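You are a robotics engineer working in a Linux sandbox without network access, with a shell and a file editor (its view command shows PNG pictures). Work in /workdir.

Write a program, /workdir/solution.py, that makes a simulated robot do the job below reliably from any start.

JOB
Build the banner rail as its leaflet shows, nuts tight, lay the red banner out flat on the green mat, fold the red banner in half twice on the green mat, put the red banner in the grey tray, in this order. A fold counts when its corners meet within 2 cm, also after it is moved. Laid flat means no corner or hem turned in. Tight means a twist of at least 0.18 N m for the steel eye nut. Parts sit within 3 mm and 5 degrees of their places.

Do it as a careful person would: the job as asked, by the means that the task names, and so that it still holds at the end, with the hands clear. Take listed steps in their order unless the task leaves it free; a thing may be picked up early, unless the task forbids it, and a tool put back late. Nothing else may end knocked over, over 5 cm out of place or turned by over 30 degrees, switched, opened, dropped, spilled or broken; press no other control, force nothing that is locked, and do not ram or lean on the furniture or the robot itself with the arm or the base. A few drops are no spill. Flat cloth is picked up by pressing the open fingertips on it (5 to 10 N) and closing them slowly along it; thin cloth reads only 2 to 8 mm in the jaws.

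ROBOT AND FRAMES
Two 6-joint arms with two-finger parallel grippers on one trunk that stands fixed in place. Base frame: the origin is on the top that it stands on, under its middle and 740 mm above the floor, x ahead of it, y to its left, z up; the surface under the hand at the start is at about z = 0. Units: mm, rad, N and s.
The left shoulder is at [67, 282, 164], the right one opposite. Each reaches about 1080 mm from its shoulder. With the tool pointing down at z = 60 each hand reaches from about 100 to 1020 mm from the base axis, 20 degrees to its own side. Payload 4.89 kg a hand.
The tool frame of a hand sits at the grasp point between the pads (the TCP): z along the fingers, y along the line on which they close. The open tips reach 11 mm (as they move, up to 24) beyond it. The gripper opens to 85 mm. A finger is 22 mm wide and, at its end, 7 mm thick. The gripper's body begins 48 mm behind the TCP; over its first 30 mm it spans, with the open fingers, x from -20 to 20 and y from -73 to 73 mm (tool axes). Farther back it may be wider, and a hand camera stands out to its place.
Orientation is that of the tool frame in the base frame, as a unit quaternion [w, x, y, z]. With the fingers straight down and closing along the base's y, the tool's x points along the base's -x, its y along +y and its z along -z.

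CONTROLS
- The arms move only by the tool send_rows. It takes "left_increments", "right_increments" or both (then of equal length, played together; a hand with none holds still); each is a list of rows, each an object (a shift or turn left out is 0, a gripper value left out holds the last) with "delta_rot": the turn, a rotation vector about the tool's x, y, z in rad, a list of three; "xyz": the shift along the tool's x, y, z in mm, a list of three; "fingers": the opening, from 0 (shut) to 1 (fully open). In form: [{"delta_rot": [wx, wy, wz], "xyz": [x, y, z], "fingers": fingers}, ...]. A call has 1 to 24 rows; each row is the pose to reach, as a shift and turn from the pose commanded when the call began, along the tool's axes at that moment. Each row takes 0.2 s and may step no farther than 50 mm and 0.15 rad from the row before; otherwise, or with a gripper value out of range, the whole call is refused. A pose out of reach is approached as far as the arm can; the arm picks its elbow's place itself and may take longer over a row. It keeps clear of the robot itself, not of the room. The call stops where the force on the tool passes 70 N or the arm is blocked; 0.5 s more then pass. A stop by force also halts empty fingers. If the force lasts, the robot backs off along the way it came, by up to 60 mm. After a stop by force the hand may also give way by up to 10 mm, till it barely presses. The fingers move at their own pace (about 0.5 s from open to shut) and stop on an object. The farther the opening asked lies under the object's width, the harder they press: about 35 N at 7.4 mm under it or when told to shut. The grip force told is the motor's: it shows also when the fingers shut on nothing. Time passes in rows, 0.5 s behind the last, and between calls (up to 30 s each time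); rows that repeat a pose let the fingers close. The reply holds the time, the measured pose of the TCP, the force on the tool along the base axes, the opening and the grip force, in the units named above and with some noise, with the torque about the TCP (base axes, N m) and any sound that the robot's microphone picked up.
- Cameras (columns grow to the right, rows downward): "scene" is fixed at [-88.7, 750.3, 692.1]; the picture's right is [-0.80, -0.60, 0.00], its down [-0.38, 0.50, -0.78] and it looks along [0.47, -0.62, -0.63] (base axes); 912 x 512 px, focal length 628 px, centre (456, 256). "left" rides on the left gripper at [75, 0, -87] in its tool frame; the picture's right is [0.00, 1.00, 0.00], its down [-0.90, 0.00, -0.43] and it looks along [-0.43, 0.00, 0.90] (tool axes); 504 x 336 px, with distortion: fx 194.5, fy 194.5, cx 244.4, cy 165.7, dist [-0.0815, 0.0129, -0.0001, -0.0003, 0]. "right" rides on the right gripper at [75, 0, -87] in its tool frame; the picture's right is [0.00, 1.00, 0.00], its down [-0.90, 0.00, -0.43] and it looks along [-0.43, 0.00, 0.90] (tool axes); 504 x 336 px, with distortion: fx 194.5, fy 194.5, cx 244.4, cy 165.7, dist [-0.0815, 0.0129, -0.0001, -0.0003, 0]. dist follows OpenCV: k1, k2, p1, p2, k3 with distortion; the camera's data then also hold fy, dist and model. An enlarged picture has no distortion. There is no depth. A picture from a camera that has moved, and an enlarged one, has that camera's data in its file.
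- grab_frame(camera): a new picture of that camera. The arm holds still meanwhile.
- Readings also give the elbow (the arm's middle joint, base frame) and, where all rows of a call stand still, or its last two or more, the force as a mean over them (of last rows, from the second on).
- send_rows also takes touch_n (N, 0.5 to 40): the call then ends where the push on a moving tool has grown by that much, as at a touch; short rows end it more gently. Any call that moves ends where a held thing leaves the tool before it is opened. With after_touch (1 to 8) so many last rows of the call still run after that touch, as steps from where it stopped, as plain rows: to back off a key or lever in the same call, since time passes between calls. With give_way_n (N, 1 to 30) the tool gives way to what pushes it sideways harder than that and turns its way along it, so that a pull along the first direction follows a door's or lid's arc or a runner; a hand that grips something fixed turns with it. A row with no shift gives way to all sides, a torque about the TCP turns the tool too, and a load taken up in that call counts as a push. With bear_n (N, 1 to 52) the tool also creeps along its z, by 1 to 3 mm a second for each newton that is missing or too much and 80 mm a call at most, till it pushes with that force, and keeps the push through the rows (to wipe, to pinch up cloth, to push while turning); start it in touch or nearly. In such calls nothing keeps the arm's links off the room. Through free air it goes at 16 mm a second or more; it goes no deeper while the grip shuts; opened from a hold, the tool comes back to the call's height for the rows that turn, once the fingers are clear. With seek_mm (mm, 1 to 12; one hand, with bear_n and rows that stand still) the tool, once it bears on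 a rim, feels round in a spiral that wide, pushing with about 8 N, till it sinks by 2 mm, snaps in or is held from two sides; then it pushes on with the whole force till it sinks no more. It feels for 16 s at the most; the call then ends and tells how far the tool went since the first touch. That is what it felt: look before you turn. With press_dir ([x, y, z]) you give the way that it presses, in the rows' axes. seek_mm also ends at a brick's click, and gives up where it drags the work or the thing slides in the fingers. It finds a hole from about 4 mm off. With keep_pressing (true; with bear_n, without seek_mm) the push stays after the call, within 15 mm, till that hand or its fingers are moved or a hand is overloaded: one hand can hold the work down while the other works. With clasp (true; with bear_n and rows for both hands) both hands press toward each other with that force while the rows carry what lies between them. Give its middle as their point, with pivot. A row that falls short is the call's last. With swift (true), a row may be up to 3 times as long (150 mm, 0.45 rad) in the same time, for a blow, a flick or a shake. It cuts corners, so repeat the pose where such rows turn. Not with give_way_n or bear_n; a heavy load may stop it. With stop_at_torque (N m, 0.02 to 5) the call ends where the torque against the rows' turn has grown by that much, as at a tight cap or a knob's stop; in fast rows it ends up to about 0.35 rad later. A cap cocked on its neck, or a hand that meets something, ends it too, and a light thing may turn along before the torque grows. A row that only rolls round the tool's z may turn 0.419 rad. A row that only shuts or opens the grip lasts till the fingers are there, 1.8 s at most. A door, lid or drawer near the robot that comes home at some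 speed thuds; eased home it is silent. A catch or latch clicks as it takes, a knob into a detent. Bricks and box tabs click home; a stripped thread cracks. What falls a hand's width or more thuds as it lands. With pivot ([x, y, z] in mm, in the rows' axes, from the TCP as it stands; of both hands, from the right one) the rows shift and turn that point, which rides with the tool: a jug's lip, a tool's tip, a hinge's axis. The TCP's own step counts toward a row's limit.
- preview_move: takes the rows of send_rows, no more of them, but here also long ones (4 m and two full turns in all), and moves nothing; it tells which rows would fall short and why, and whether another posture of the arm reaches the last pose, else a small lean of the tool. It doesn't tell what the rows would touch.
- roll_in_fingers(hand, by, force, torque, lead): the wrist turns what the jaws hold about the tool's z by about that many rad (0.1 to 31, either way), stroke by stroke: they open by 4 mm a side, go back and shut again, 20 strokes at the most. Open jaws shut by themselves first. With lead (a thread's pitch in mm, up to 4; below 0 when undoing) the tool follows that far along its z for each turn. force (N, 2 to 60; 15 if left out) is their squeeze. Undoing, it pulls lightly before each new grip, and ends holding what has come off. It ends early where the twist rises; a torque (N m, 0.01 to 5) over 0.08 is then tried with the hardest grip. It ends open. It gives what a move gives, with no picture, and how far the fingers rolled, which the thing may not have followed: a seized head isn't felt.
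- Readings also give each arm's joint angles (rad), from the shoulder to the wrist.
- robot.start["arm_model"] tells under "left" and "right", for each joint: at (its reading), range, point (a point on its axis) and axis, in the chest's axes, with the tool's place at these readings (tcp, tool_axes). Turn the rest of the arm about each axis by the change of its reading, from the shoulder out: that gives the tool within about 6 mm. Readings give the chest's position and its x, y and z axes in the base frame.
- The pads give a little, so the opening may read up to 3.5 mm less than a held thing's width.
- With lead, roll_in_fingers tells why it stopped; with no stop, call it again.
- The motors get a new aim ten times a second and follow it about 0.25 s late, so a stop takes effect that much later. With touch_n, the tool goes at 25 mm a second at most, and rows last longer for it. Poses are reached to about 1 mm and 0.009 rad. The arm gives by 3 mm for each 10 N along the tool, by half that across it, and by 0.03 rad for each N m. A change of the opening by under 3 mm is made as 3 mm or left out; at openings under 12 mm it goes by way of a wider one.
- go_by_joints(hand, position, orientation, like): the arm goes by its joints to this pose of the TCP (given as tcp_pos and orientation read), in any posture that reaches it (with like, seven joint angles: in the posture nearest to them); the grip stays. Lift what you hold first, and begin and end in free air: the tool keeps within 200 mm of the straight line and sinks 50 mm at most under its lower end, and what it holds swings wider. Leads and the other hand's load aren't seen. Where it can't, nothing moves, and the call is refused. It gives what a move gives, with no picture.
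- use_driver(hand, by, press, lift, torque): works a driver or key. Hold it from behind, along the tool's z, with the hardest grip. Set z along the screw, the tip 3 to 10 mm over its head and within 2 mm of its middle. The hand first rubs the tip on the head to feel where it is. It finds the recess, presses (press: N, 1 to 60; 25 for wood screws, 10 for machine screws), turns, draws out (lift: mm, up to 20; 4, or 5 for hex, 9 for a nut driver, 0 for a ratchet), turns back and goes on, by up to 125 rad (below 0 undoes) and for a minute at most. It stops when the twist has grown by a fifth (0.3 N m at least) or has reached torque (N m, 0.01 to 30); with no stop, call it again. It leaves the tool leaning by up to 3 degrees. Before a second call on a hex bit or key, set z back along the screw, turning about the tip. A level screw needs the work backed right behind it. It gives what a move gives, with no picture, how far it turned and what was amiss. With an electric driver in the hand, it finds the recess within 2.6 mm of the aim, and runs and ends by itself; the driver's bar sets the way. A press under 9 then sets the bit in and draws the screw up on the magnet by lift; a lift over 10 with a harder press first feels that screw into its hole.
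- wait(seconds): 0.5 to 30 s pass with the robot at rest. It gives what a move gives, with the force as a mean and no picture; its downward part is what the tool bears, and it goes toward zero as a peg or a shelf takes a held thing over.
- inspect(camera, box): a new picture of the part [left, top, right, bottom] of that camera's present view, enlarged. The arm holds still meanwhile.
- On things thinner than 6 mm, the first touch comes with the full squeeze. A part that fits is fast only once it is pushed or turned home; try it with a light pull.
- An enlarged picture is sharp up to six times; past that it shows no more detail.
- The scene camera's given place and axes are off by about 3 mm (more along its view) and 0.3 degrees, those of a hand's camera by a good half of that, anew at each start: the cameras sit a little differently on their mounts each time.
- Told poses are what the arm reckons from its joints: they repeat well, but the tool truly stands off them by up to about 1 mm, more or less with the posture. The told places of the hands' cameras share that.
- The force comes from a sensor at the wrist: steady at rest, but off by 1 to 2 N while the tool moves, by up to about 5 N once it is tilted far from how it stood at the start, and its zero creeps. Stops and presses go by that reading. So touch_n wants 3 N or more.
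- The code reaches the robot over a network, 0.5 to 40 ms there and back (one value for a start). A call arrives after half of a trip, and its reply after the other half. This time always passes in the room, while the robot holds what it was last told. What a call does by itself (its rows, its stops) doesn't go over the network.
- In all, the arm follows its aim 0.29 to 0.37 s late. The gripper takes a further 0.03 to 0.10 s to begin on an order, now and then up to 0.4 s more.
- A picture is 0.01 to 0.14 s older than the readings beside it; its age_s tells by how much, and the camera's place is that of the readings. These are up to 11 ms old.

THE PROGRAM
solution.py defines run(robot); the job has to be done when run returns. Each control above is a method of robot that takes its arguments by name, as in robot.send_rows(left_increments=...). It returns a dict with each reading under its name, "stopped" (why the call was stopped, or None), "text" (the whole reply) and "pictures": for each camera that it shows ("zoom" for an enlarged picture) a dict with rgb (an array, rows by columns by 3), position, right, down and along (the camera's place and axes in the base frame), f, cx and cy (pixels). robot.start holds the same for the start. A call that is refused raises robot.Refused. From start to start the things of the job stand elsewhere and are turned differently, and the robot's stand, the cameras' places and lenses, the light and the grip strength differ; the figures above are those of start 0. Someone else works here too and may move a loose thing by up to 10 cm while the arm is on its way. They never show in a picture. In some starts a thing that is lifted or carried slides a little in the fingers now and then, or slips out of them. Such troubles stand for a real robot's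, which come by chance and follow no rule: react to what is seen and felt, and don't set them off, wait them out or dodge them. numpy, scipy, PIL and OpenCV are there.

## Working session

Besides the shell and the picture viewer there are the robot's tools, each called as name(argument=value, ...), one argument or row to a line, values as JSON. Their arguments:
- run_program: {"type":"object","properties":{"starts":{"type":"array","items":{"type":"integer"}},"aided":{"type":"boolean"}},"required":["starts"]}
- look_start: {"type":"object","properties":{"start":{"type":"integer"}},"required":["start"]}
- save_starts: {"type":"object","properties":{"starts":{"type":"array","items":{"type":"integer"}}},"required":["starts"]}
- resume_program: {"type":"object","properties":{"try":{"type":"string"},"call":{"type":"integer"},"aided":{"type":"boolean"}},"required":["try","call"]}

Start 0 reads:
time_s: 0.0
left_tcp_pos: [469.0, 307.3, 340.7]
left_orientation: [0.0, 0.0, 1.0, 0.0]
left_ft_force: [0.0, 0.0, 0.0]
left_ft_torque: [0.0, 0.0, 0.0]
left_width: 85.2
left_grasp_force: 0.1
left_joint angles: [-0.054, -0.213, 0.0, 1.775, 1.562, 1.571, -0.052]
left_elbow: [-29.1, 407.8, 579.0]
right_tcp_pos: [556.5, -66.5, 293.5]
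right_orientation: [0.0, -0.001, 1.0, 0.0]
right_ft_force: [0.0, 0.0, 0.0]
right_ft_torque: [0.0, 0.0, 0.0]
right_width: 85.2
right_grasp_force: 0.1
right_joint angles: [0.398, 0.25, 0.0, 1.424, 1.672, 1.571, 0.396]
right_elbow: [154.0, -373.0, 576.1]
chest position: [0.0, -0.0, 164.1]
chest axes: [[1.0, 0.0, 0.0], [0.0, 1.0, 0.0], [0.0, 0.0, 1.0]]
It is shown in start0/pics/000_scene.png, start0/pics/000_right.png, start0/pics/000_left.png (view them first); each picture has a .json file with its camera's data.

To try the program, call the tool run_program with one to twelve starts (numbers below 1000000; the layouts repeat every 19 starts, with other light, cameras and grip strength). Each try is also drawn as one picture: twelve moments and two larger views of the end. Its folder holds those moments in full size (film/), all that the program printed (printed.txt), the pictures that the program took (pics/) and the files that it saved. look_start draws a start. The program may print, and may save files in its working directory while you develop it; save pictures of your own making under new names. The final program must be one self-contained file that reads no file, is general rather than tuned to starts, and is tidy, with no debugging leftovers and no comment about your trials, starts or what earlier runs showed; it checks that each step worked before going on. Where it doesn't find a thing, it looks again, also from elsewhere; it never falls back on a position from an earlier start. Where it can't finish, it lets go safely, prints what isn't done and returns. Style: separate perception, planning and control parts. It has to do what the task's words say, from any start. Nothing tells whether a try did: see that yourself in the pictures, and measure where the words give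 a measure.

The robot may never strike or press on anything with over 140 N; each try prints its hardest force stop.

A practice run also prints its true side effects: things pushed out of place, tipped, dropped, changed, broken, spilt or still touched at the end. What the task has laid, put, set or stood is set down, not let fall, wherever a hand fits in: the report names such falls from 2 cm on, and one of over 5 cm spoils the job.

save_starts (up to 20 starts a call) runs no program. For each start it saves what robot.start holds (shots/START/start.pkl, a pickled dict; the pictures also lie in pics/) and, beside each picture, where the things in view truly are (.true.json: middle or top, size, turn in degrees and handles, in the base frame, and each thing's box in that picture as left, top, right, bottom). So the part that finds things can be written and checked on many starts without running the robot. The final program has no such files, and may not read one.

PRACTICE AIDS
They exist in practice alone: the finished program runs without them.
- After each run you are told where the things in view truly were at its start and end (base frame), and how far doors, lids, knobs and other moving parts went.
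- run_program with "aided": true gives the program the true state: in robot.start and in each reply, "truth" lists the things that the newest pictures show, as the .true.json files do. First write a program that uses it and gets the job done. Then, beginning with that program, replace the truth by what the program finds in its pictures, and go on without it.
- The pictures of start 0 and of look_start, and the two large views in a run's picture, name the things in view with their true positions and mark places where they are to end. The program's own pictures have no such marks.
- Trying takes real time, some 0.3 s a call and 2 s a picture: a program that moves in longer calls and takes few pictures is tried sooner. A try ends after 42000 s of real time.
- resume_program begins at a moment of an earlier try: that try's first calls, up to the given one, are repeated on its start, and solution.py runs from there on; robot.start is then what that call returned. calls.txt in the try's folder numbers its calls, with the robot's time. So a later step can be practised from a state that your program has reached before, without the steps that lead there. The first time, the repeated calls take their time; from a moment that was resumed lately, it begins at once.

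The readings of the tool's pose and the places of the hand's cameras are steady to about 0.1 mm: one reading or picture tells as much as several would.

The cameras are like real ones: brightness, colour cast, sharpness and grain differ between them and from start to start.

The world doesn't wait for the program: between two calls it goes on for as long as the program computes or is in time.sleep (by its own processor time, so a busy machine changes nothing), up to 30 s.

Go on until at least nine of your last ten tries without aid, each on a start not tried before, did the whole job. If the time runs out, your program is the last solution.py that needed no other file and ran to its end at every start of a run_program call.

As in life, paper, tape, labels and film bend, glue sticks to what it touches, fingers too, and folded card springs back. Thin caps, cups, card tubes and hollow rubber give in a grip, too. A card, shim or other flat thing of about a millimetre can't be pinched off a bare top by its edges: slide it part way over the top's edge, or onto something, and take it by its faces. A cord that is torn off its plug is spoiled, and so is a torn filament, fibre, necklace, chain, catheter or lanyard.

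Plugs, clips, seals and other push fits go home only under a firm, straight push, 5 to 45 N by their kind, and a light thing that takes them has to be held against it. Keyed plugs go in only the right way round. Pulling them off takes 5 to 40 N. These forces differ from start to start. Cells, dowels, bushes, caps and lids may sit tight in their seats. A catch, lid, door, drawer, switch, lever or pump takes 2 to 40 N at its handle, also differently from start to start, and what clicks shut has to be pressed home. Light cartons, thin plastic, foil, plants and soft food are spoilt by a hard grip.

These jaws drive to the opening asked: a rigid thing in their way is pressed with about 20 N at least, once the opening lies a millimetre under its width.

```bash
cd /workdir; ls -laR . | head -50; cat start0/pics/*.json; nproc; free -g; python3 -c "import sys, cv2, scipy, numpy; print(sys.version, cv2.__version__, scipy.__version__, numpy.__version__)"
```

```text
.:
total 16
drwxr-xr-x  4 agent agent 4096 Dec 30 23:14 .
drwxr-xr-x 22 root  root  4096 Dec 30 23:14 ..
drwxr-xr-x  2 agent agent 4096 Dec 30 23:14 pics
drwxr-xr-x  3 agent agent 4096 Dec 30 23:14 start0

./pics:
total 8
drwxr-xr-x 2 agent agent 4096 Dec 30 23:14 .
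drwxr-xr-x 4 agent agent 4096 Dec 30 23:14 ..

./start0:
total 12
drwxr-xr-x 3 agent agent 4096 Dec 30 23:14 .
drwxr-xr-x 4 agent agent 4096 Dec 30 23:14 ..
drwxr-xr-x 2 agent agent 4096 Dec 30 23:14 pics

./start0/pics:
total 1136
drwxr-xr-x 2 agent agent   4096 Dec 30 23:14 .
drwxr-xr-x 3 agent agent   4096 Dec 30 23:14 ..
-rw-r--r-- 1 agent agent    273 Jan  1  1970 000_left.json
-rw-r--r-- 1 agent agent 253342 Jan  1  1970 000_left.png
-rw-r--r-- 1 agent agent    271 Jan  1  1970 000_right.json
-rw-r--r-- 1 agent agent 256138 Jan  1  1970 000_right.png
-rw-r--r-- 1 agent agent    196 Jan  1  1970 000_scene.json
-rw-r--r-- 1 agent agent 628672 Jan  1  1970 000_scene.png
{"position": [393.8, 308.5, 428.2], "right": [-0.0008, 1.0, -0.0001], "down": [0.9025, 0.0008, 0.4308], "along": [0.4308, 0.0003, -0.9025], "f": 194.5, "cx": 244.4, "cy": 165.7, "fy": 194.5, "dist": [-0.0815, 0.0129, -0.0001, -0.0003, 0], "model": "radial", "age_s": 0.033}{"position": [482.1, -66.1, 380.6], "right": [-0.0017, 1.0, 0.0004], "down": [0.9028, 0.0013, 0.4298], "along": [0.4298, 0.001, -0.9028], "f": 194.5, "cx": 244.4, "cy": 165.7, "fy": 194.5, "dist": [-0.0815, 0.0129, -0.0001, -0.0003, 0], "model": "radial", "age_s": 0.027}{"position": [-88.7, 750.3, 692.1], "right": [-0.7968, -0.6043, 0.0], "down": [-0.3802, 0.5013, -0.7773], "along": [0.4697, -0.6193, -0.6292], "f": 627.9, "cx": 456.0, "cy": 256.0, "age_s": 0.037}2
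               total        used        free      shared  buff/cache   available
Mem:               3           0           3           0           0           3
Swap:              0           0           0
3.13.15 (main, Aug  5 2026, 12:25:43) [GCC 15.3.0] 4.12.0 1.16.1 2.3.5
```

View /workdir/start0/pics/000_scene.png

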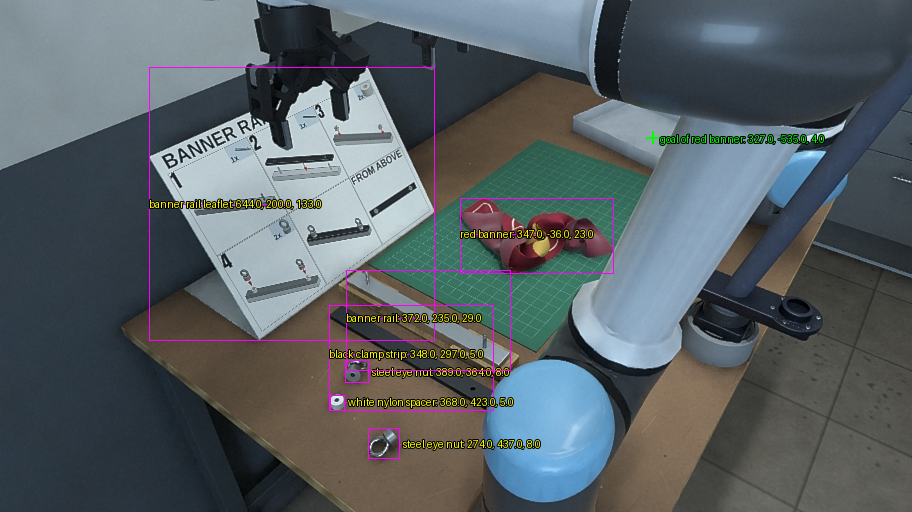

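View /workdir/start0/pics/000_right.png

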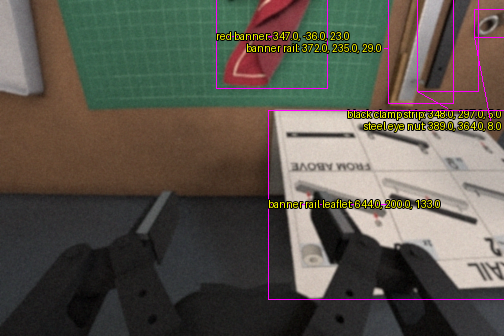

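View /workdir/start0/pics/000_left.png

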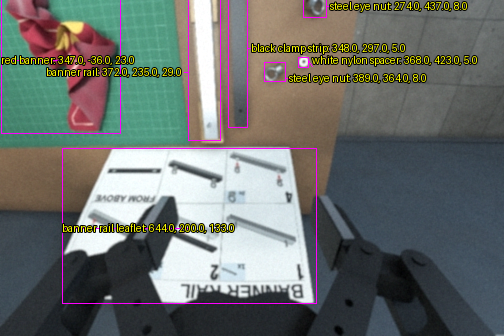

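save_starts(
  starts=[0,1,2,3,4,5,6,7,8,9,10,11,12,13,14,15,16,17,18],
)

```text
shots/0: start.pkl, pics/000_scene.true.json, pics/000_right.true.json, pics/000_left.true.json
shots/1: start.pkl, pics/000_scene.true.json, pics/000_right.true.json, pics/000_left.true.json
shots/2: start.pkl, pics/000_scene.true.json, pics/000_right.true.json, pics/000_left.true.json
shots/3: start.pkl, pics/000_scene.true.json, pics/000_right.true.json, pics/000_left.true.json
shots/4: start.pkl, pics/000_scene.true.json, pics/000_right.true.json, pics/000_left.true.json
shots/5: start.pkl, pics/000_scene.true.json, pics/000_right.true.json, pics/000_left.true.json
shots/6: start.pkl, pics/000_scene.true.json, pics/000_right.true.json, pics/000_left.true.json
shots/7: start.pkl, pics/000_scene.true.json, pics/000_right.true.json, pics/000_left.true.json
shots/8: start.pkl, pics/000_scene.true.json, pics/000_right.true.json, pics/000_left.true.json
shots/9: start.pkl, pics/000_scene.true.json, pics/000_right.true.json, pics/000_left.true.json
shots/10: start.pkl, pics/000_scene.true.json, pics/000_right.true.json, pics/000_left.true.json
shots/11: start.pkl, pics/000_scene.true.json, pics/000_right.true.json, pics/000_left.true.json
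shots/12: start.pkl, pics/000_scene.true.json, pics/000_right.true.json, pics/000_left.true.json
shots/13: start.pkl, pics/000_scene.true.json, pics/000_right.true.json, pics/000_left.true.json
shots/14: start.pkl, pics/000_scene.true.json, pics/000_right.true.json, pics/000_left.true.json
shots/15: start.pkl, pics/000_scene.true.json, pics/000_right.true.json, pics/000_left.true.json
shots/16: start.pkl, pics/000_scene.true.json, pics/000_right.true.json, pics/000_left.true.json
shots/17: start.pkl, pics/000_scene.true.json, pics/000_right.true.json, pics/000_left.true.json
shots/18: start.pkl, pics/000_scene.true.json, pics/000_right.true.json, pics/000_left.true.json
```

```bash
cd /workdir; ls -R shots/0; cat shots/0/pics/000_scene.true.json; python3 -c "
import pickle
d=pickle.load(open('shots/0/start.pkl','rb'))
for k,v in d.items():
    if k=='pictures':
        for c,p in v.items(): print(c,{a:(b.shape if hasattr(b,'shape') else b) for a,b in p.items()})
    else: print(k,repr(v))
"
```

```text
shots/0:
pics
start.pkl

shots/0/pics:
000_left.json
000_left.png
000_left.true.json
000_right.json
000_right.png
000_right.true.json
000_scene.json
000_scene.png
000_scene.true.json
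{"time_s": 0.0, "things": [{"name": "black clamp strip", "centre": [348.0, 297.0, 5.0], "size": [300.0, 28.0, 9.0], "yaw": 1.0, "tilt": 0, "foot_top_z": [0.0, 9.0], "box": [329, 305, 493, 410]}, {"name": "white nylon spacer", "centre": [368.0, 423.0, 5.0], "size": [18.0, 17.0, 10.0], "yaw": 15.0, "tilt": 0, "foot_top_z": [0.0, 10.0], "box": [330, 395, 344, 410]}, {"name": "steel eye nut", "centre": [274.0, 437.0, 8.0], "size": [31.0, 22.0, 40.0], "yaw": 161.0, "tilt": 107, "foot_top_z": [-10.0, 25.0], "box": [368, 428, 399, 458]}, {"name": "steel eye nut", "centre": [389.0, 364.0, 8.0], "size": [31.0, 22.0, 40.0], "yaw": 29.0, "tilt": 107, "foot_top_z": [-10.0, 25.0], "box": [345, 360, 368, 382]}, {"name": "red banner", "centre": [347.0, -36.0, 23.0], "corners": [[218.0, -102.0, 4.0], [498.0, -105.0, 4.0], [498.0, -25.0, 15.0], [326.0, 53.0, 6.0]], "top_z": 63.0, "own_corners": [[218.0, -102.0, 4.0], [331.0, -54.0, 4.0], [498.0, -105.0, 4.0], [369.0, 24.0, 39.0]], "lies_open": 0.24, "box": [460, 198, 613, 273]}, {"name": "green mat", "top": [372.0, -100.0, 3.0], "size": [560.0, 340.0], "yaw": -90.0}, {"name": "grey tray", "top": [327.0, -535.0, 4.0], "size": [214.0, 314.0], "yaw": -103.0}, {"name": "banner rail leaflet", "centre": [644.0, 200.0, 133.0], "size": [420.0, 193.0, 265.0], "yaw": -90.0, "tilt": 0, "foot_top_z": [0.0, 265.0], "box": [149, 67, 434, 340]}, {"name": "banner rail", "centre": [372.0, 235.0, 29.0], "size": [300.0, 30.0, 45.0], "yaw": 0.0, "tilt": 0, "foot_top_z": [6.0, 51.0], "box": [346, 270, 510, 370]}]}stopped None
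text 'time_s: 0.0\nleft_tcp_pos: [469.0, 307.3, 340.7]\nleft_orientation: [0.0, 0.0, 1.0, 0.0]\nleft_ft_force: [0.0, 0.0, 0.0]\nleft_ft_torque: [0.0, 0.0, 0.0]\nleft_width: 85.2\nleft_grasp_force: 0.1\nleft_joint angles: [-0.054, -0.213, 0.0, 1.775, 1.562, 1.571, -0.052]\nleft_elbow: [-29.1, 407.8, 579.0]\nright_tcp_pos: [556.5, -66.5, 293.5]\nright_orientation: [0.0, -0.001, 1.0, 0.0]\nright_ft_force: [0.0, 0.0, 0.0]\nright_ft_torque: [0.0, 0.0, 0.0]\nright_width: 85.2\nright_grasp_force: 0.1\nright_joint angles: [0.398, 0.25, 0.0, 1.424, 1.672, 1.571, 0.396]\nright_elbow: [154.0, -373.0, 576.1]\nchest position: [0.0, -0.0, 164.1]\nchest axes: [[1.0, 0.0, 0.0], [0.0, 1.0, 0.0], [0.0, 0.0, 1.0]]'
time_s 0.0
left_tcp_pos [469.0, 307.3, 340.7]
left_orientation [0.0, 0.0, 1.0, 0.0]
left_ft_force [0.0, 0.0, 0.0]
left_ft_torque [0.0, 0.0, 0.0]
left_width 85.2
left_grasp_force 0.1
left_joint angles [-0.054, -0.213, 0.0, 1.775, 1.562, 1.571, -0.052]
left_elbow [-29.1, 407.8, 579.0]
right_tcp_pos [556.5, -66.5, 293.5]
right_orientation [0.0, -0.001, 1.0, 0.0]
right_ft_force [0.0, 0.0, 0.0]
right_ft_torque [0.0, 0.0, 0.0]
right_width 85.2
right_grasp_force 0.1
right_joint angles [0.398, 0.25, 0.0, 1.424, 1.672, 1.571, 0.396]
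right_elbow [154.0, -373.0, 576.1]
chest position [0.0, -0.0, 164.1]
chest axes [[1.0, 0.0, 0.0], [0.0, 1.0, 0.0], [0.0, 0.0, 1.0]]
scene {'position': (3,), 'right': (3,), 'down': (3,), 'along': (3,), 'f': 627.9, 'cx': 456.0, 'cy': 256.0, 'age_s': 0.037, 'rgb': (512, 912, 3)}
right {'position': (3,), 'right': (3,), 'down': (3,), 'along': (3,), 'f': 194.5, 'cx': 244.4, 'cy': 165.7, 'fy': 194.5, 'dist': (5,), 'model': 'radial', 'age_s': 0.027, 'rgb': (336, 504, 3)}
left {'position': (3,), 'right': (3,), 'down': (3,), 'along': (3,), 'f': 194.5, 'cx': 244.4, 'cy': 165.7, 'fy': 194.5, 'dist': (5,), 'model': 'radial', 'age_s': 0.033, 'rgb': (336, 504, 3)}
arm_model {'left': {'at': [-0.05358, -0.21241, 0.0, 1.77483, 1.56259, 1.56992, -0.05306], 'range': [[-2.96706, 2.96706], [-1.65806, 1.95477], [0.0, 0.0], [0.03491, 2.86234], [-1.15192, 4.76475], [-2.96706, 2.96706], [-3.05433, 3.05433]], 'point': [[60.0, 420.0, 0.0], [67.4, 282.2, 0.0], [67.4, 282.2, 0.0], [-29.1, 408.2, 415.5], [362.4, 429.2, 418.8], [369.2, 302.4, 418.8], [469.0, 307.7, 318.8]], 'axis': [[0.0, 0.0, -1.0], [-0.0535, 0.9986, 0.0], [0.0, 0.0, 0.0], [-0.0535, 0.9986, 0.0], [0.0535, -0.9986, 0.0], [0.9986, 0.0535, 0.0001], [-0.0002, 0.0008, 1.0]], 'slides': [False, False, False, False, False, False, False], 'tcp': [469.1, 307.5, 176.7], 'tool_axes': [[-1.0, -0.0005, -0.0002], [-0.0005, 1.0, -0.0008], [0.0002, -0.0008, -1.0]]}, 'right': {'at': [0.39706, 0.24923, 0.0, 1.42454, 1.67272, 1.57115, 0.39549], 'range': [[-2.96706, 2.96706], [-1.65806, 1.95477], [0.0, 0.0], [0.03491, 2.86234], [-1.15192, 4.76475], [-2.96706, 2.96706], [-3.05433, 3.05433]], 'point': [[60.0, -420.0, 0.0], [6.6, -292.7, 0.0], [6.6, -292.7, 0.0], [153.9, -373.0, 411.9], [513.5, -222.2, 371.6], [464.4, -105.1, 371.6], [556.5, -66.5, 271.5]],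 'axis': [[0.0, 0.0, 1.0], [-0.3868, 0.9222, 0.0], [0.0, 0.0, 0.0], [-0.3868, 0.9222, 0.0], [0.3868, -0.9222, 0.0], [-0.9222, -0.3868, 0.001], [-0.0008, -0.0007, -1.0]], 'slides': [False, False, False, False, False, False, False], 'tcp': [556.4, -66.6, 129.5], 'tool_axes': [[-1.0, -0.0016, 0.0008], [-0.0016, 1.0, -0.0007], [-0.0008, -0.0007, -1.0]]}}
```

```bash
cd /workdir; mkdir -p view; python3 -c "
import pickle,cv2,numpy as np
ims=[]
for s in range(19):
    d=pickle.load(open(f'shots/{s}/start.pkl','rb'))
    im=d['pictures']['scene']['rgb'][:,:,::-1].copy()
    cv2.putText(im,str(s),(10,40),0,1.2,(0,255,255),2)
    ims.append(im)
ims.append(ims[0]*0)
for k in range(5):
    g=ims[4*k:4*k+4]
    cv2.imwrite(f'view/sc{k}.png',np.vstack([np.hstack(g[:2]),np.hstack(g[2:])]))
"
```

```text
(no output)
```

View /workdir/view/sc0.png

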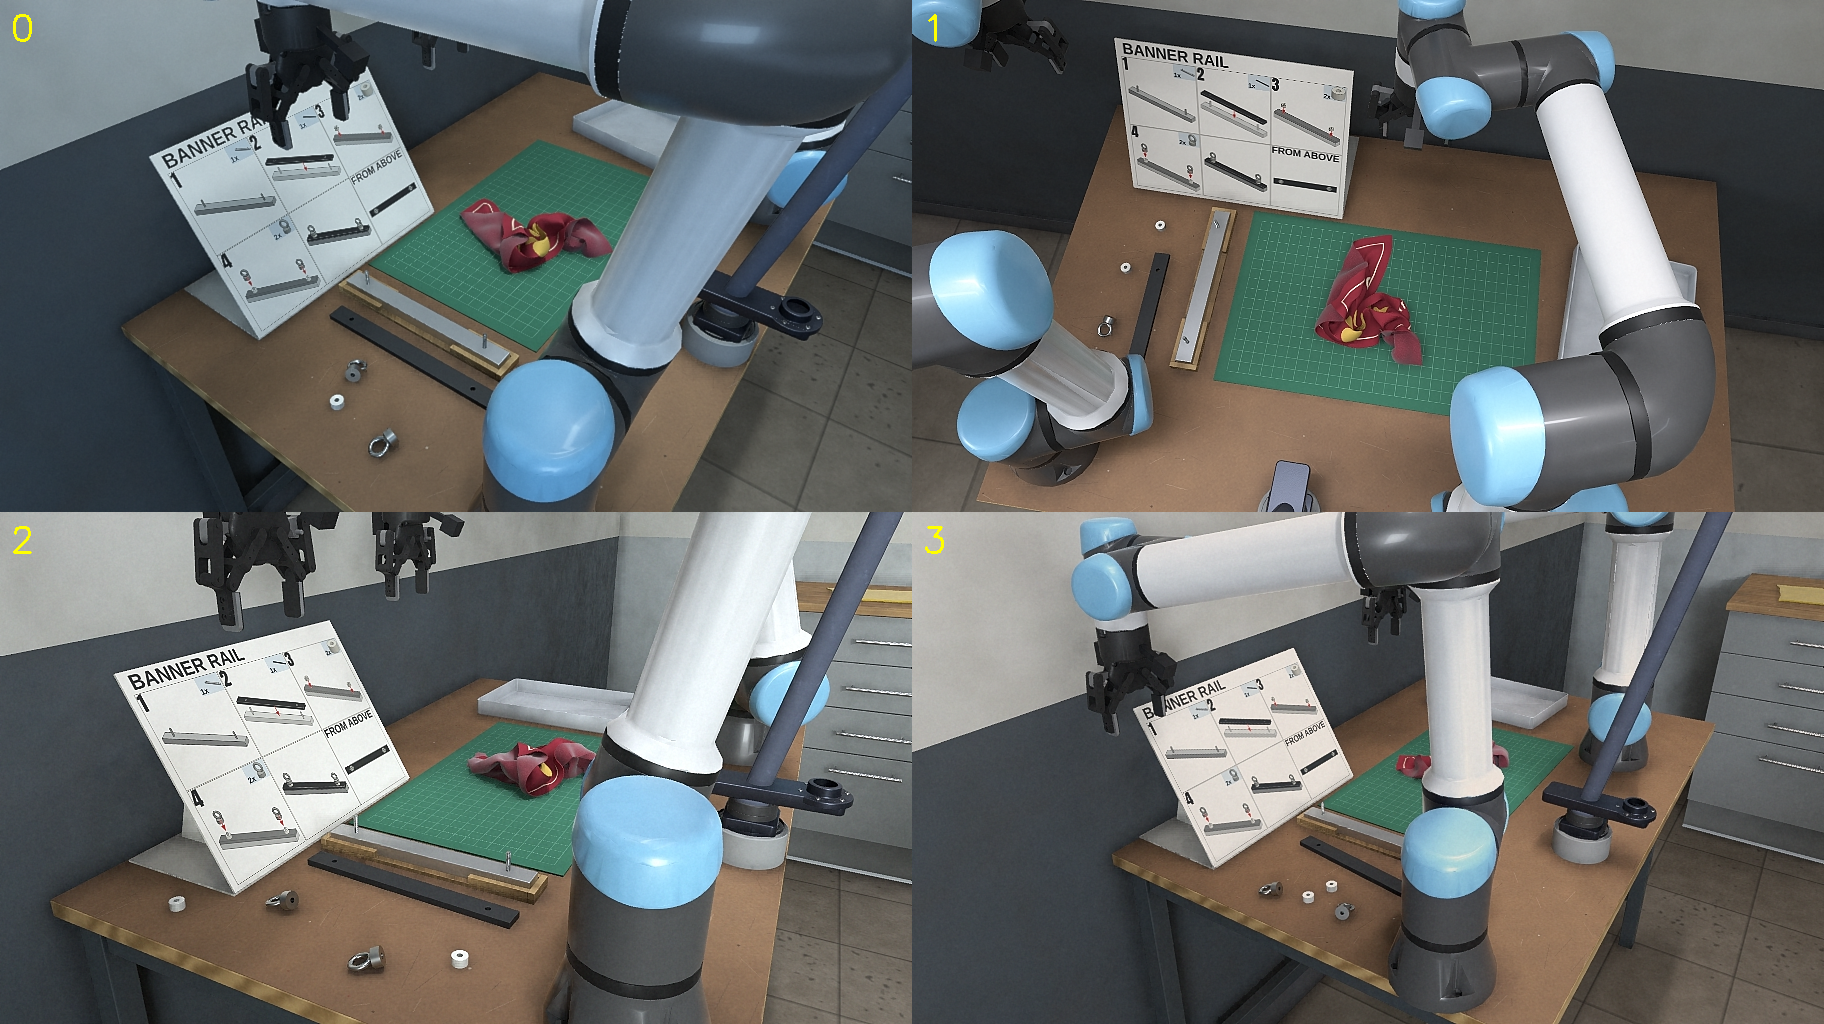

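View /workdir/view/sc1.png

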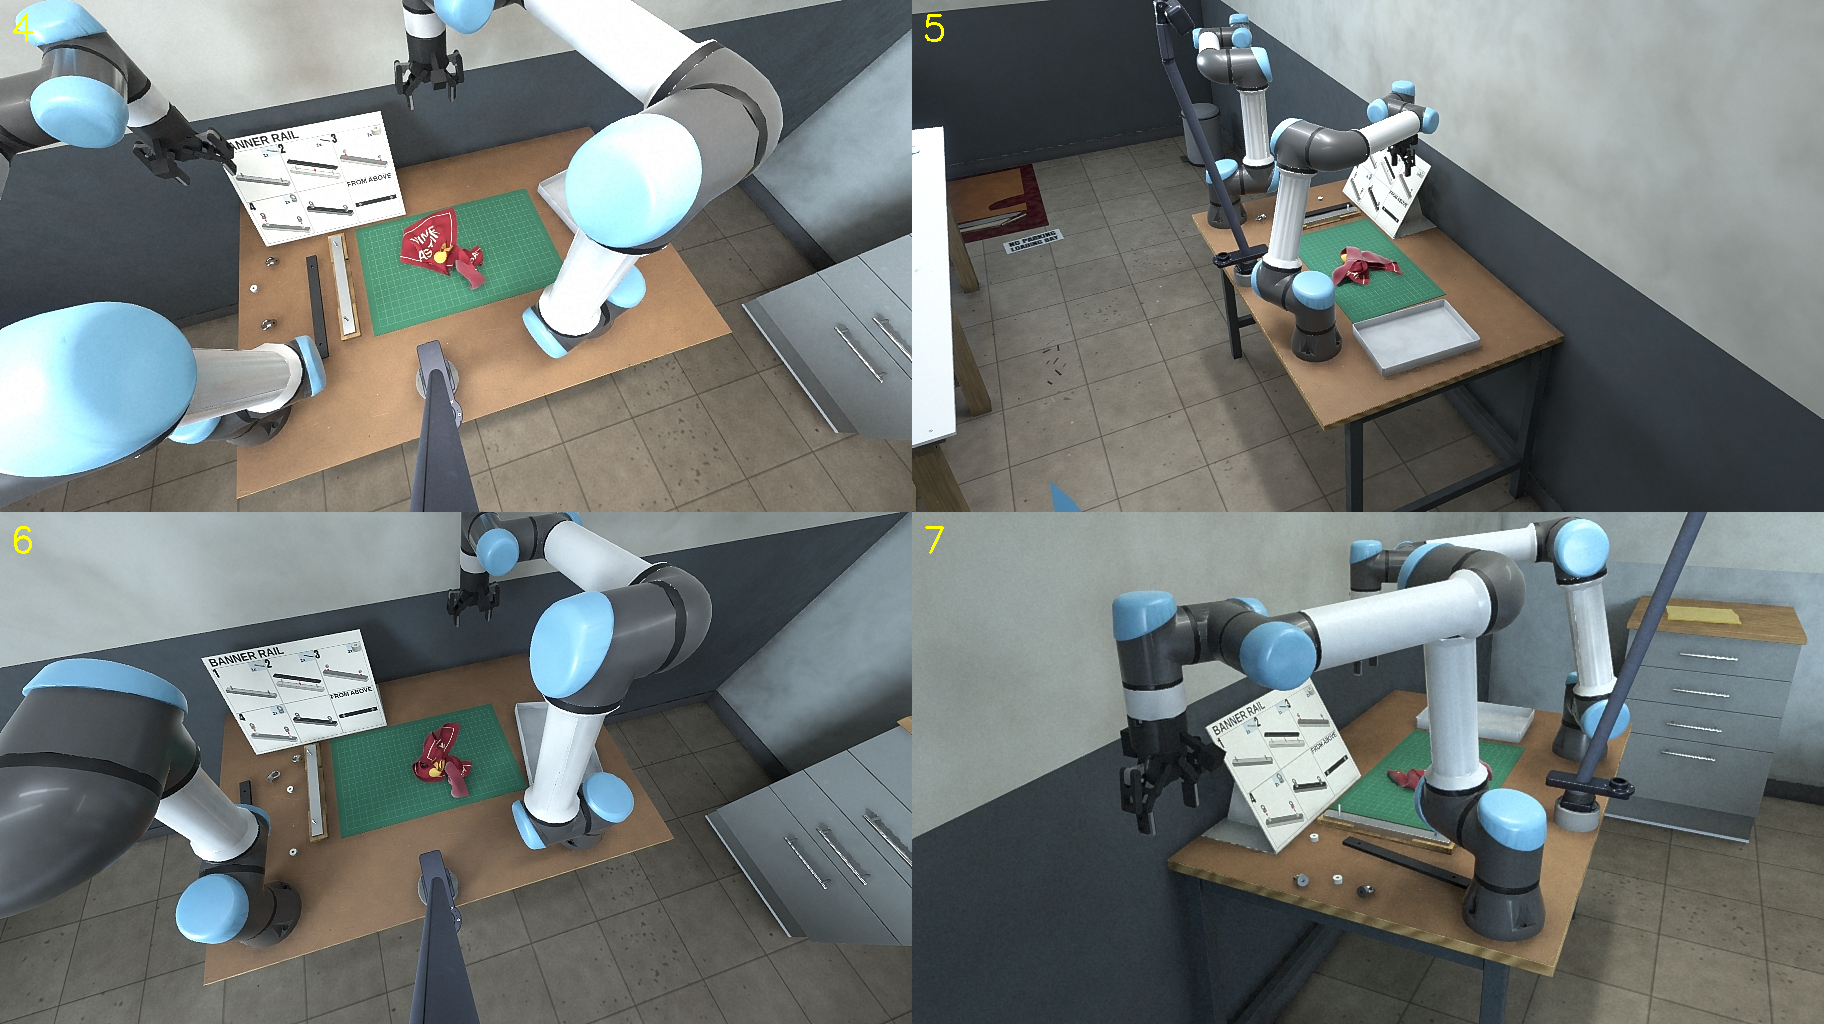

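```bash
cd /workdir; python3 -c "
import json,pickle
for s in range(19):
    d=pickle.load(open(f'shots/{s}/start.pkl','rb'))
    th={}
    for c in ['scene','left','right']:
        for t in json.load(open(f'shots/{s}/pics/000_{c}.true.json'))['things']:
            th[(t['name'],tuple(t.get('centre',t.get('top'))))]=t
    print('==',s,d['left_tcp_pos'],d['right_tcp_pos'],d['pictures']['scene']['position'], d['chest position'])
    for k,t in sorted(th.items()):
        print('  ',k[0],k[1],t.get('size'),t.get('yaw'),t.get('tilt'),t.get('lies_open',''),t.get('top_z',''))
" | head -120
```

```text
== 0 [469.0, 307.3, 340.7] [556.5, -66.5, 293.5] [-88.7 750.3 692.1] [0.0, -0.0, 164.1]
   banner rail (372.0, 235.0, 29.0) [300.0, 30.0, 45.0] 0.0 0  
   banner rail leaflet (644.0, 200.0, 133.0) [420.0, 193.0, 265.0] -90.0 0  
   black clamp strip (348.0, 297.0, 5.0) [300.0, 28.0, 9.0] 1.0 0  
   green mat (372.0, -100.0, 3.0) [560.0, 340.0] -90.0 None  
   grey tray (327.0, -535.0, 4.0) [214.0, 314.0] -103.0 None  
   red banner (347.0, -36.0, 23.0) None None None 0.24 63.0
   steel eye nut (274.0, 437.0, 8.0) [31.0, 22.0, 40.0] 161.0 107  
   steel eye nut (389.0, 364.0, 8.0) [31.0, 22.0, 40.0] 29.0 107  
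   white nylon spacer (368.0, 423.0, 5.0) [18.0, 17.0, 10.0] 15.0 0  
== 1 [571.7, 487.6, 355.2] [548.4, -116.6, 333.6] [ -56.6 -134.5 1231.1] [-0.0, -0.0, 163.9]
   banner rail leaflet (648.0, 215.0, 133.0) [420.0, 193.0, 265.0] -91.0 0  
   black clamp strip (274.0, 326.0, 5.0) [300.0, 28.0, 9.0] 2.0 0  
   green mat (372.0, -100.0, 3.0) [560.0, 340.0] -90.0 None  
   grey tray (387.0, -535.0, 4.0) [214.0, 314.0] -96.0 None  
   red banner (366.0, -69.0, 24.0) None None None 0.23 63.0
   steel eye nut (267.0, 393.0, 8.0) [31.0, 22.0, 40.0] -107.0 107  
   white nylon spacer (385.0, 391.0, 5.0) [18.0, 17.0, 10.0] -67.0 0  
   white nylon spacer (481.0, 351.0, 5.0) [18.0, 17.0, 10.0] 51.0 0  
== 2 [473.0, 388.9, 350.6] [559.8, -40.9, 320.1] [-33.  939.3 466.4] [0.0, -0.0, 164.1]
   banner rail (372.0, 235.0, 29.0) [300.0, 30.0, 45.0] 0.0 0  
   banner rail leaflet (644.0, 200.0, 133.0) [420.0, 193.0, 265.0] -90.0 0  
   black clamp strip (368.0, 299.0, 5.0) [300.0, 28.0, 9.0] -2.0 0  
   green mat (372.0, -100.0, 3.0) [560.0, 340.0] -90.0 None  
   grey tray (452.0, -519.0, 4.0) [214.0, 314.0] -91.0 None  
   red banner (361.0, -112.0, 27.0) None None None 0.21 69.0
   steel eye nut (328.0, 450.0, 8.0) [31.0, 22.0, 40.0] 117.0 107  
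   steel eye nut (485.0, 400.0, 8.0) [31.0, 22.0, 40.0] 90.0 107  
   white nylon spacer (242.0, 399.0, 5.0) [18.0, 17.0, 10.0] -10.0 0  
   white nylon spacer (593.0, 460.0, 5.0) [18.0, 17.0, 10.0] 127.0 0  
== 3 [602.6, 443.0, 271.0] [530.1, -182.8, 272.1] [-265.9 1108.   690.4] [0.1, -0.0, 164.0]
   banner rail leaflet (599.0, 197.0, 133.0) [420.0, 193.0, 265.0] -90.0 0  
   black clamp strip (281.0, 273.0, 5.0) [300.0, 28.0, 9.0] -8.0 0  
   grey tray (424.0, -590.0, 4.0) [214.0, 314.0] -95.0 None  
   red banner (312.0, -154.0, 25.0) None None None 0.25 68.0
   steel eye nut (250.0, 381.0, 8.0) [31.0, 22.0, 40.0] 20.0 107  
   steel eye nut (383.0, 407.0, 8.0) [31.0, 22.0, 40.0] 104.0 107  
   white nylon spacer (305.0, 342.0, 5.0) [18.0, 17.0, 10.0] -88.0 0  
   white nylon spacer (319.0, 386.0, 5.0) [18.0, 17.0, 10.0] -124.0 0  
== 4 [486.5, 345.3, 325.6] [541.1, -148.1, 354.4] [-99.1 -18.2 844.5] [-0.0, 0.2, 164.1]
   banner rail (322.0, 185.0, 29.0) [300.0, 30.0, 45.0] 0.0 0  
   banner rail leaflet (600.0, 178.0, 133.0) [420.0, 193.0, 265.0] -91.0 0  
   black clamp strip (284.0, 264.0, 5.0) [300.0, 28.0, 9.0] 1.0 0  
   green mat (322.0, -150.0, 3.0) [560.0, 340.0] -90.0 None  
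   grey tray (346.0, -604.0, 4.0) [214.0, 314.0] -77.0 None  
   red banner (323.0, -114.0, 22.0) None None None 0.33 76.0
   steel eye nut (263.0, 392.0, 8.0) [31.0, 22.0, 40.0] 166.0 107  
   steel eye nut (450.0, 377.0, 8.0) [31.0, 22.0, 40.0] 155.0 107  
   white nylon spacer (377.0, 425.0, 5.0) [18.0, 17.0, 10.0] -130.0 0  
== 5 [321.5, 873.3, 339.1] [560.3, -31.5, 303.0] [ -555.9 -1912.5  1361.4] [-0.0, 0.1, 164.0]
   banner rail (372.0, 235.0, 29.0) [300.0, 30.0, 45.0] 0.0 0  
   banner rail leaflet (648.0, 210.0, 133.0) [420.0, 193.0, 265.0] -90.0 0  
   black clamp strip (384.0, 306.0, 5.0) [300.0, 28.0, 9.0] 0.0 0  
   green mat (372.0, -100.0, 3.0) [560.0, 340.0] -90.0 None  
   grey tray (332.0, -533.0, 4.0) [214.0, 314.0] -93.0 None  
   red banner (353.0, -125.0, 26.0) None None None 0.21 62.0
   steel eye nut (171.0, 362.0, 8.0) [31.0, 22.0, 40.0] -104.0 107  
   steel eye nut (281.0, 382.0, 8.0) [31.0, 22.0, 40.0] -63.0 107  
   white nylon spacer (284.0, 445.0, 5.0) [18.0, 17.0, 10.0] 137.0 0  
   white nylon spacer (442.0, 401.0, 5.0) [18.0, 17.0, 10.0] 87.0 0  
== 6 [229.3, 781.9, 263.7] [653.5, -282.2, 264.6] [-98.3 -17.5 845.1] [0.1, -0.1, 164.1]
   black clamp strip (307.0, 479.0, 5.0) [300.0, 28.0, 9.0] 5.0 0  
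   green mat (372.0, -50.0, 3.0) [560.0, 340.0] -90.0 None  
   red banner (347.0, -101.0, 27.0) None None None 0.23 64.0
   steel eye nut (453.0, 406.0, 8.0) [31.0, 22.0, 40.0] 52.0 107  
   steel eye nut (495.0, 335.0, 8.0) [31.0, 22.0, 40.0] 146.0 107  
   white nylon spacer (198.0, 357.0, 5.0) [18.0, 17.0, 10.0] -131.0 0  
   white nylon spacer (392.0, 359.0, 5.0) [18.0, 17.0, 10.0] -49.0 0  
== 7 [451.3, 818.6, 321.9] [558.0, -62.6, 284.0] [-155.1 1490.8  785.7] [-0.1, 0.1, 163.8]
   banner rail (372.0, 235.0, 29.0) [300.0, 30.0, 45.0] 0.0 0  
   banner rail leaflet (644.0, 200.0, 133.0) [420.0, 193.0, 265.0] -90.0 0  
   black clamp strip (291.0, 327.0, 5.0) [300.0, 28.0, 9.0] -10.0 0  
   green mat (372.0, -100.0, 3.0) [560.0, 340.0] -90.0 None  
   grey tray (389.0, -511.0, 4.0) [214.0, 314.0] -88.0 None  
   red banner (330.0, -58.0, 24.0) None None None 0.23 64.0
   steel eye nut (317.0, 457.0, 8.0) [31.0, 22.0, 40.0] -10.0 107  
   steel eye nut (453.0, 474.0, 8.0) [31.0, 22.0, 40.0] 43.0 107  
   white nylon spacer (386.0, 446.0, 5.0) [18.0, 17.0, 10.0] -62.0 0  
   white nylon spacer (506.0, 321.0, 5.0) [18.0, 17.0, 10.0] -42.0 0  
== 8 [265.3, 740.2, 247.0] [536.9, -163.0, 254.7] [-98.4  -5.1 843. ] [-0.1, -0.1, 163.9]
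   banner rail leaflet (594.0, 150.0, 133.0) [420.0, 193.0, 265.0] -90.0 0  
   black clamp strip (250.0, 261.0, 5.0) [300.0, 28.0, 9.0] 8.0 0  
   green mat (322.0, -150.0, 3.0) [560.0, 340.0] -90.0 None  
   grey tray (380.0, -557.0, 4.0) [214.0, 314.0] -87.0 None  
   red banner (389.0, -202.0, 25.0) None None None 0.25 71.0
   steel eye nut (275.0, 364.0, 8.0) [31.0, 22.0, 40.0] -162.0 107  
   steel eye nut (355.0, 340.0, 8.0) [31.0, 22.0, 40.0] 119.0 107  
   white nylon spacer (67.0, 291.0, 5.0) [18.0, 17.0, 10.0] 27.0 0  
   white nylon spacer (261.0, 424.0, 5.0) [18.0, 17.0, 10.0] 77.0 0  
== 9 [633.1, 405.9, 279.2] [555.5, -79.2, 294.0] [ -18.3 -173.  1166.9] [0.1, 0.0, 163.9]
   banner rail (372.0, 235.0, 29.0) [300.0, 30.0, 45.0] 0.0 0  
   banner rail leaflet (644.0, 200.0, 133.0) [420.0, 193.0, 265.0] -90.0 0  
   black clamp strip (335.0, 309.0, 5.0) [300.0, 28.0, 9.0] 5.0 0  
   green mat (372.0, -100.0, 3.0) [560.0, 340.0] -90.0 None  
   grey tray (382.0, -515.0, 4.0) [214.0, 314.0] -91.0 None  
   red banner (359.0, -37.0, 25.0) None None None 0.22 69.0
   steel eye nut (388.0, 449.0, 8.0) [31.0, 22.0, 40.0] -36.0 107  
   steel eye nut (478.0, 378.0, 8.0) [31.0, 22.0, 40.0] -180.0 107  
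   white nylon spacer (228.0, 432.0, 5.0) [18.0, 17.0, 10.0] 68.0 0  
   white nylon spacer (340.0, 411.0, 5.0) [18.0, 17.0, 10.0] 73.0 0  
== 10 [558.4, 425.1, 294.5] [555.6, -80.4, 333.5] [-105.3  -21.9  840.5] [0.0, -0.0, 164.0]
   banner rail (372.0, 235.0, 29.0) [300.0, 30.0, 45.0] 0.0 0  
   banner rail leaflet (646.0, 218.0, 133.0) [420.0, 193.0, 265.0] -89.0 0  
   black clamp strip (373.0, 311.0, 5.0) [300.0, 28.0, 9.0] -3.0 0  
   green mat (372.0, -100.0, 3.0) [560.0, 340.0] -90.0 None  
   grey tray (331.0, -548.0, 4.0) [214.0, 314.0] -96.0 None  
   red banner (320.0, -47.0, 24.0) None None None 0.22 65.0
   steel eye nut (79.0, 264.0, 8.0) [31.0, 22.0, 40.0] -94.0 107  
   steel eye nut (383.0, 373.0, 8.0) [31.0, 22.0, 40.0] -99.0 107  
   white nylon spacer (296.0, 388.0, 5.0) [18.0, 17.0, 10.0] -124.0 0  
   white nylon spacer (523.0, 387.0, 5.0) [18.0, 17.0, 10.0] 88.0 0  
== 11 [544.1, 436.1, 310.0] [558.6, -56.3, 349.9] [-495.8  765.   948. ] [-0.1, 0.1, 164.1]
   banner rail (372.0, 235.0, 29.0) [300.0, 30.0, 45.0] 0.0 0  
   banner rail leaflet (644.0, 200.0, 133.0) [420.0, 193.0, 265.0] -90.0 0  
   black clamp strip (342.0, 320.0, 5.0) [300.0, 28.0, 9.0] 4.0 0  
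   green mat (372.0, -100.0, 3.0) [560.0, 340.0] -90.0 None  
   grey tray (443.0, -546.0, 4.0) [214.0, 314.0] -91.0 None  
   red banner (399.0, -164.0, 27.0) None None None 0.21 75.0
   steel eye nut (328.0, 385.0, 8.0) [31.0, 22.0, 40.0] 74.0 107  
   steel eye nut (450.0, 418.0, 8.0) [31.0, 22.0, 40.0] -160.0 107  
```

```bash
cd /workdir; python3 -c "
import json,pickle
for s in range(11,19):
    d=pickle.load(open(f'shots/{s}/start.pkl','rb'))
    th={}
    for c in ['scene','left','right']:
        for t in json.load(open(f'shots/{s}/pics/000_{c}.true.json'))['things']:
            th[(t['name'],tuple(t.get('centre',t.get('top'))))]=t
    print('==',s,d['left_tcp_pos'],d['right_tcp_pos'],d['pictures']['scene']['position'])
    for k,t in sorted(th.items()):
        print('  ',k[0][-8:],[int(v) for v in k[1]],t.get('yaw'),t.get('tilt'),t.get('lies_open',''),t.get('top_z',''),end=';')
    print()
for s in range(19):
    d=pickle.load(open(f'shots/{s}/start.pkl','rb'))
    print(s,[ (round(d['pictures'][c]['f'],1), d['pictures'][c]['cx'],d['pictures'][c]['cy'],d['pictures'][c]['rgb'].shape[:2]) for c in ['scene','left','right']], d['left_orientation'], d['arm_model']['left']['point'][0], d['arm_model']['right']['point'][0])
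"
python3 -c "
import cv2,numpy as np
a=[cv2.resize(cv2.imread(f'view/sc{k}.png'),None,fx=0.55,fy=0.55,interpolation=cv2.INTER_AREA) for k in (2,3,4)]
cv2.imwrite('view/a.png',np.vstack(a))
"
```

```text
== 11 [544.1, 436.1, 310.0] [558.6, -56.3, 349.9] [-495.8  765.   948. ]
   ner rail [372, 235, 29] 0.0 0  ;    leaflet [644, 200, 133] -90.0 0  ;   mp strip [342, 320, 5] 4.0 0  ;   reen mat [372, -100, 3] -90.0 None  ;   rey tray [443, -546, 4] -91.0 None  ;   d banner [399, -164, 27] None None 0.21 75.0;    eye nut [328, 385, 8] 74.0 107  ;    eye nut [450, 418, 8] -160.0 107  ;   n spacer [219, 421, 5] -105.0 0  ;   n spacer [376, 406, 5] -48.0 0  ;
== 12 [473.6, 301.3, 328.6] [540.5, -150.2, 307.8] [ -66.8  -67.5 1249.7]
   ner rail [372, 185, 29] 0.0 0  ;    leaflet [644, 150, 133] -90.0 0  ;   mp strip [364, 271, 5] -1.0 0  ;   reen mat [372, -150, 3] -90.0 None  ;   rey tray [401, -581, 4] -84.0 None  ;   d banner [367, -94, 25] None None 0.23 65.0;    eye nut [37, 172, 8] -7.0 107  ;    eye nut [375, 348, 8] 125.0 107  ;   n spacer [176, 391, 5] -85.0 0  ;   n spacer [446, 372, 5] 63.0 0  ;
== 13 [508.5, 235.1, 343.6] [529.8, -183.4, 354.6] [-543.8 -812.3  762.5]
   ner rail [322, 185, 29] 0.0 0  ;    leaflet [594, 150, 133] -90.0 0  ;   mp strip [297, 254, 5] 179.0 0  ;   reen mat [322, -150, 3] -90.0 None  ;   rey tray [319, -582, 4] -82.0 None  ;   d banner [314, -169, 24] None None 0.24 63.0;    eye nut [90, 282, 8] 79.0 107  ;    eye nut [259, 411, 8] 128.0 107  ;   n spacer [40, 226, 5] -77.0 0  ;   n spacer [365, 319, 5] 155.0 0  ;
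== 14 [506.7, 327.9, 258.0] [528.2, -188.8, 339.5] [-924.6 1412.5 1454.1]
   ner rail [322, 185, 29] 0.0 0  ;    leaflet [594, 150, 133] -90.0 0  ;   mp strip [323, 244, 5] -1.0 0  ;   reen mat [322, -150, 3] -90.0 None  ;   rey tray [358, -594, 4] -96.0 None  ;   d banner [326, -177, 23] None None 0.31 69.0;    eye nut [282, 403, 8] 101.0 107  ;    eye nut [423, 355, 8] 171.0 107  ;   n spacer [51, 286, 5] 14.0 0  ;   n spacer [378, 402, 5] -44.0 0  ;
== 15 [504.5, 340.8, 279.4] [560.1, -25.5, 304.5] [ -40.1   84.3 1229.1]
   ner rail [372, 235, 29] 0.0 0  ;    leaflet [644, 200, 133] -90.0 0  ;   mp strip [300, 312, 5] 5.0 0  ;   reen mat [372, -100, 3] -90.0 None  ;   rey tray [465, -526, 4] -78.0 None  ;   d banner [340, -57, 23] None None 0.24 66.0;    eye nut [380, 442, 8] -59.0 107  ;    eye nut [477, 400, 8] 154.0 107  ;   n spacer [259, 398, 5] -105.0 0  ;   n spacer [300, 430, 5] 51.0 0  ;
== 16 [567.9, 440.7, 343.9] [547.0, -124.5, 289.0] [ -823.7 -1761.3  1308.9]
   ner rail [372, 235, 29] 0.0 0  ;    leaflet [644, 200, 133] -90.0 0  ;   mp strip [372, 307, 5] 0.0 0  ;   reen mat [372, -100, 3] -90.0 None  ;   rey tray [461, -539, 4] -93.0 None  ;   d banner [349, -110, 24] None None 0.23 64.0;    eye nut [263, 356, 8] 108.0 107  ;    eye nut [387, 450, 8] 37.0 107  ;   n spacer [538, 456, 5] -4.0 0  ;
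== 17 [467.6, 310.4, 321.2] [550.9, -111.3, 349.0] [-227.6 1003.6  963.6]
   ner rail [372, 235, 29] 0.0 0  ;    leaflet [644, 200, 133] -90.0 0  ;   mp strip [303, 340, 5] 4.0 0  ;   reen mat [372, -100, 3] -90.0 None  ;   rey tray [475, -522, 4] -70.0 None  ;   d banner [354, -109, 25] None None 0.25 73.0;    eye nut [407, 451, 8] 106.0 107  ;    eye nut [490, 322, 8] 15.0 107  ;   n spacer [214, 421, 5] 60.0 0  ;   n spacer [422, 392, 5] 169.0 0  ;
== 18 [563.4, 422.7, 347.7] [546.5, -127.1, 287.3] [-269.5 1002.1  858. ]
   ner rail [372, 235, 29] 0.0 0  ;    leaflet [644, 200, 133] -90.0 0  ;   mp strip [372, 307, 5] 0.0 0  ;   reen mat [372, -100, 3] -90.0 None  ;   rey tray [329, -503, 4] -95.0 None  ;   d banner [447, -120, 23] None None 0.28 67.0;    eye nut [250, 361, 8] -32.0 107  ;    eye nut [279, 450, 8] 72.0 107  ;   n spacer [449, 355, 5] -151.0 0  ;
0 [(627.9, 456.0, 256.0, (512, 912)), (194.5, 244.4, 165.7, (336, 504)), (194.5, 244.4, 165.7, (336, 504))] [0.0, 0.0, 1.0, 0.0] [60.0, 420.0, 0.0] [60.0, -420.0, 0.0]
1 [(703.4, 456.0, 256.0, (512, 912)), (194.5, 244.4, 165.7, (336, 504)), (194.5, 244.4, 165.7, (336, 504))] [0.0, 0.0, 1.0, 0.0] [60.0, 420.0, 0.0] [60.0, -420.0, 0.0]
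2 [(692.2, 456.0, 256.0, (512, 912)), (194.5, 244.4, 165.7, (336, 504)), (194.5, 244.4, 165.7, (336, 504))] [-0.001, 0.001, 1.0, 0.002] [60.0, 420.0, 0.0] [60.0, -420.0, 0.0]
3 [(703.4, 456.0, 256.0, (512, 912)), (194.5, 244.4, 165.7, (336, 504)), (194.5, 244.4, 165.7, (336, 504))] [0.0, -0.001, 1.0, 0.0] [60.0, 420.0, 0.0] [60.0, -420.0, 0.0]
4 [(322.5, 456.0, 256.0, (512, 912)), (194.5, 244.4, 165.7, (336, 504)), (194.5, 244.4, 165.7, (336, 504))] [0.0, 0.0, 1.0, 0.0] [60.0, 420.0, 0.0] [60.0, -420.0, 0.0]
5 [(703.4, 456.0, 256.0, (512, 912)), (194.5, 244.4, 165.7, (336, 504)), (194.5, 244.4, 165.7, (336, 504))] [0.001, -0.002, 1.0, 0.0] [60.0, 420.0, 0.0] [60.0, -420.0, 0.0]
6 [(305.8, 456.0, 256.0, (512, 912)), (194.5, 244.4, 165.7, (336, 504)), (194.5, 244.4, 165.7, (336, 504))] [0.0, -0.001, 1.0, 0.0] [60.0, 420.0, 0.0] [60.0, -420.0, 0.0]
7 [(703.4, 456.0, 256.0, (512, 912)), (194.5, 244.4, 165.7, (336, 504)), (194.5, 244.4, 165.7, (336, 504))] [0.001, 0.001, 1.0, 0.0] [60.0, 420.0, 0.0] [60.0, -420.0, 0.0]
8 [(377.7, 456.0, 256.0, (512, 912)), (194.5, 244.4, 165.7, (336, 504)), (194.5, 244.4, 165.7, (336, 504))] [-0.001, 0.0, 1.0, -0.001] [60.0, 420.0, 0.0] [60.0, -420.0, 0.0]
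9 [(682.1, 456.0, 256.0, (512, 912)), (194.5, 244.4, 165.7, (336, 504)), (194.5, 244.4, 165.7, (336, 504))] [0.0, 0.0, 1.0, 0.0] [60.0, 420.0, 0.0] [60.0, -420.0, 0.0]
10 [(320.0, 456.0, 256.0, (512, 912)), (194.5, 244.4, 165.7, (336, 504)), (194.5, 244.4, 165.7, (336, 504))] [0.0, 0.0, 1.0, 0.0] [60.0, 420.0, 0.0] [60.0, -420.0, 0.0]
11 [(703.4, 456.0, 256.0, (512, 912)), (194.5, 244.4, 165.7, (336, 504)), (194.5, 244.4, 165.7, (336, 504))] [-0.001, -0.001, 1.0, 0.0] [60.0, 420.0, 0.0] [60.0, -420.0, 0.0]
12 [(703.4, 456.0, 256.0, (512, 912)), (194.5, 244.4, 165.7, (336, 504)), (194.5, 244.4, 165.7, (336, 504))] [0.0, 0.0, 1.0, 0.0] [60.0, 420.0, 0.0] [60.0, -420.0, 0.0]
13 [(681.8, 456.0, 256.0, (512, 912)), (194.5, 244.4, 165.7, (336, 504)), (194.5, 244.4, 165.7, (336, 504))] [0.002, 0.001, 1.0, 0.002] [60.0, 420.0, 0.0] [60.0, -420.0, 0.0]
14 [(703.4, 456.0, 256.0, (512, 912)), (194.5, 244.4, 165.7, (336, 504)), (194.5, 244.4, 165.7, (336, 504))] [0.0, 0.0, 1.0, 0.0] [60.0, 420.0, 0.0] [60.0, -420.0, 0.0]
15 [(703.4, 456.0, 256.0, (512, 912)), (194.5, 244.4, 165.7, (336, 504)), (194.5, 244.4, 165.7, (336, 504))] [-0.001, 0.0, 1.0, 0.0] [60.0, 420.0, 0.0] [60.0, -420.0, 0.0]
16 [(703.4, 456.0, 256.0, (512, 912)), (194.5, 244.4, 165.7, (336, 504)), (194.5, 244.4, 165.7, (336, 504))] [0.0, -0.001, 1.0, -0.001] [60.0, 420.0, 0.0] [60.0, -420.0, 0.0]
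17 [(703.4, 456.0, 256.0, (512, 912)), (194.5, 244.4, 165.7, (336, 504)), (194.5, 244.4, 165.7, (336, 504))] [0.0, -0.001, 1.0, 0.0] [60.0, 420.0, 0.0] [60.0, -420.0, 0.0]
18 [(703.4, 456.0, 256.0, (512, 912)), (194.5, 244.4, 165.7, (336, 504)), (194.5, 244.4, 165.7, (336, 504))] [-0.001, -0.001, 1.0, -0.001] [60.0, 420.0, 0.0] [60.0, -420.0, 0.0]
```

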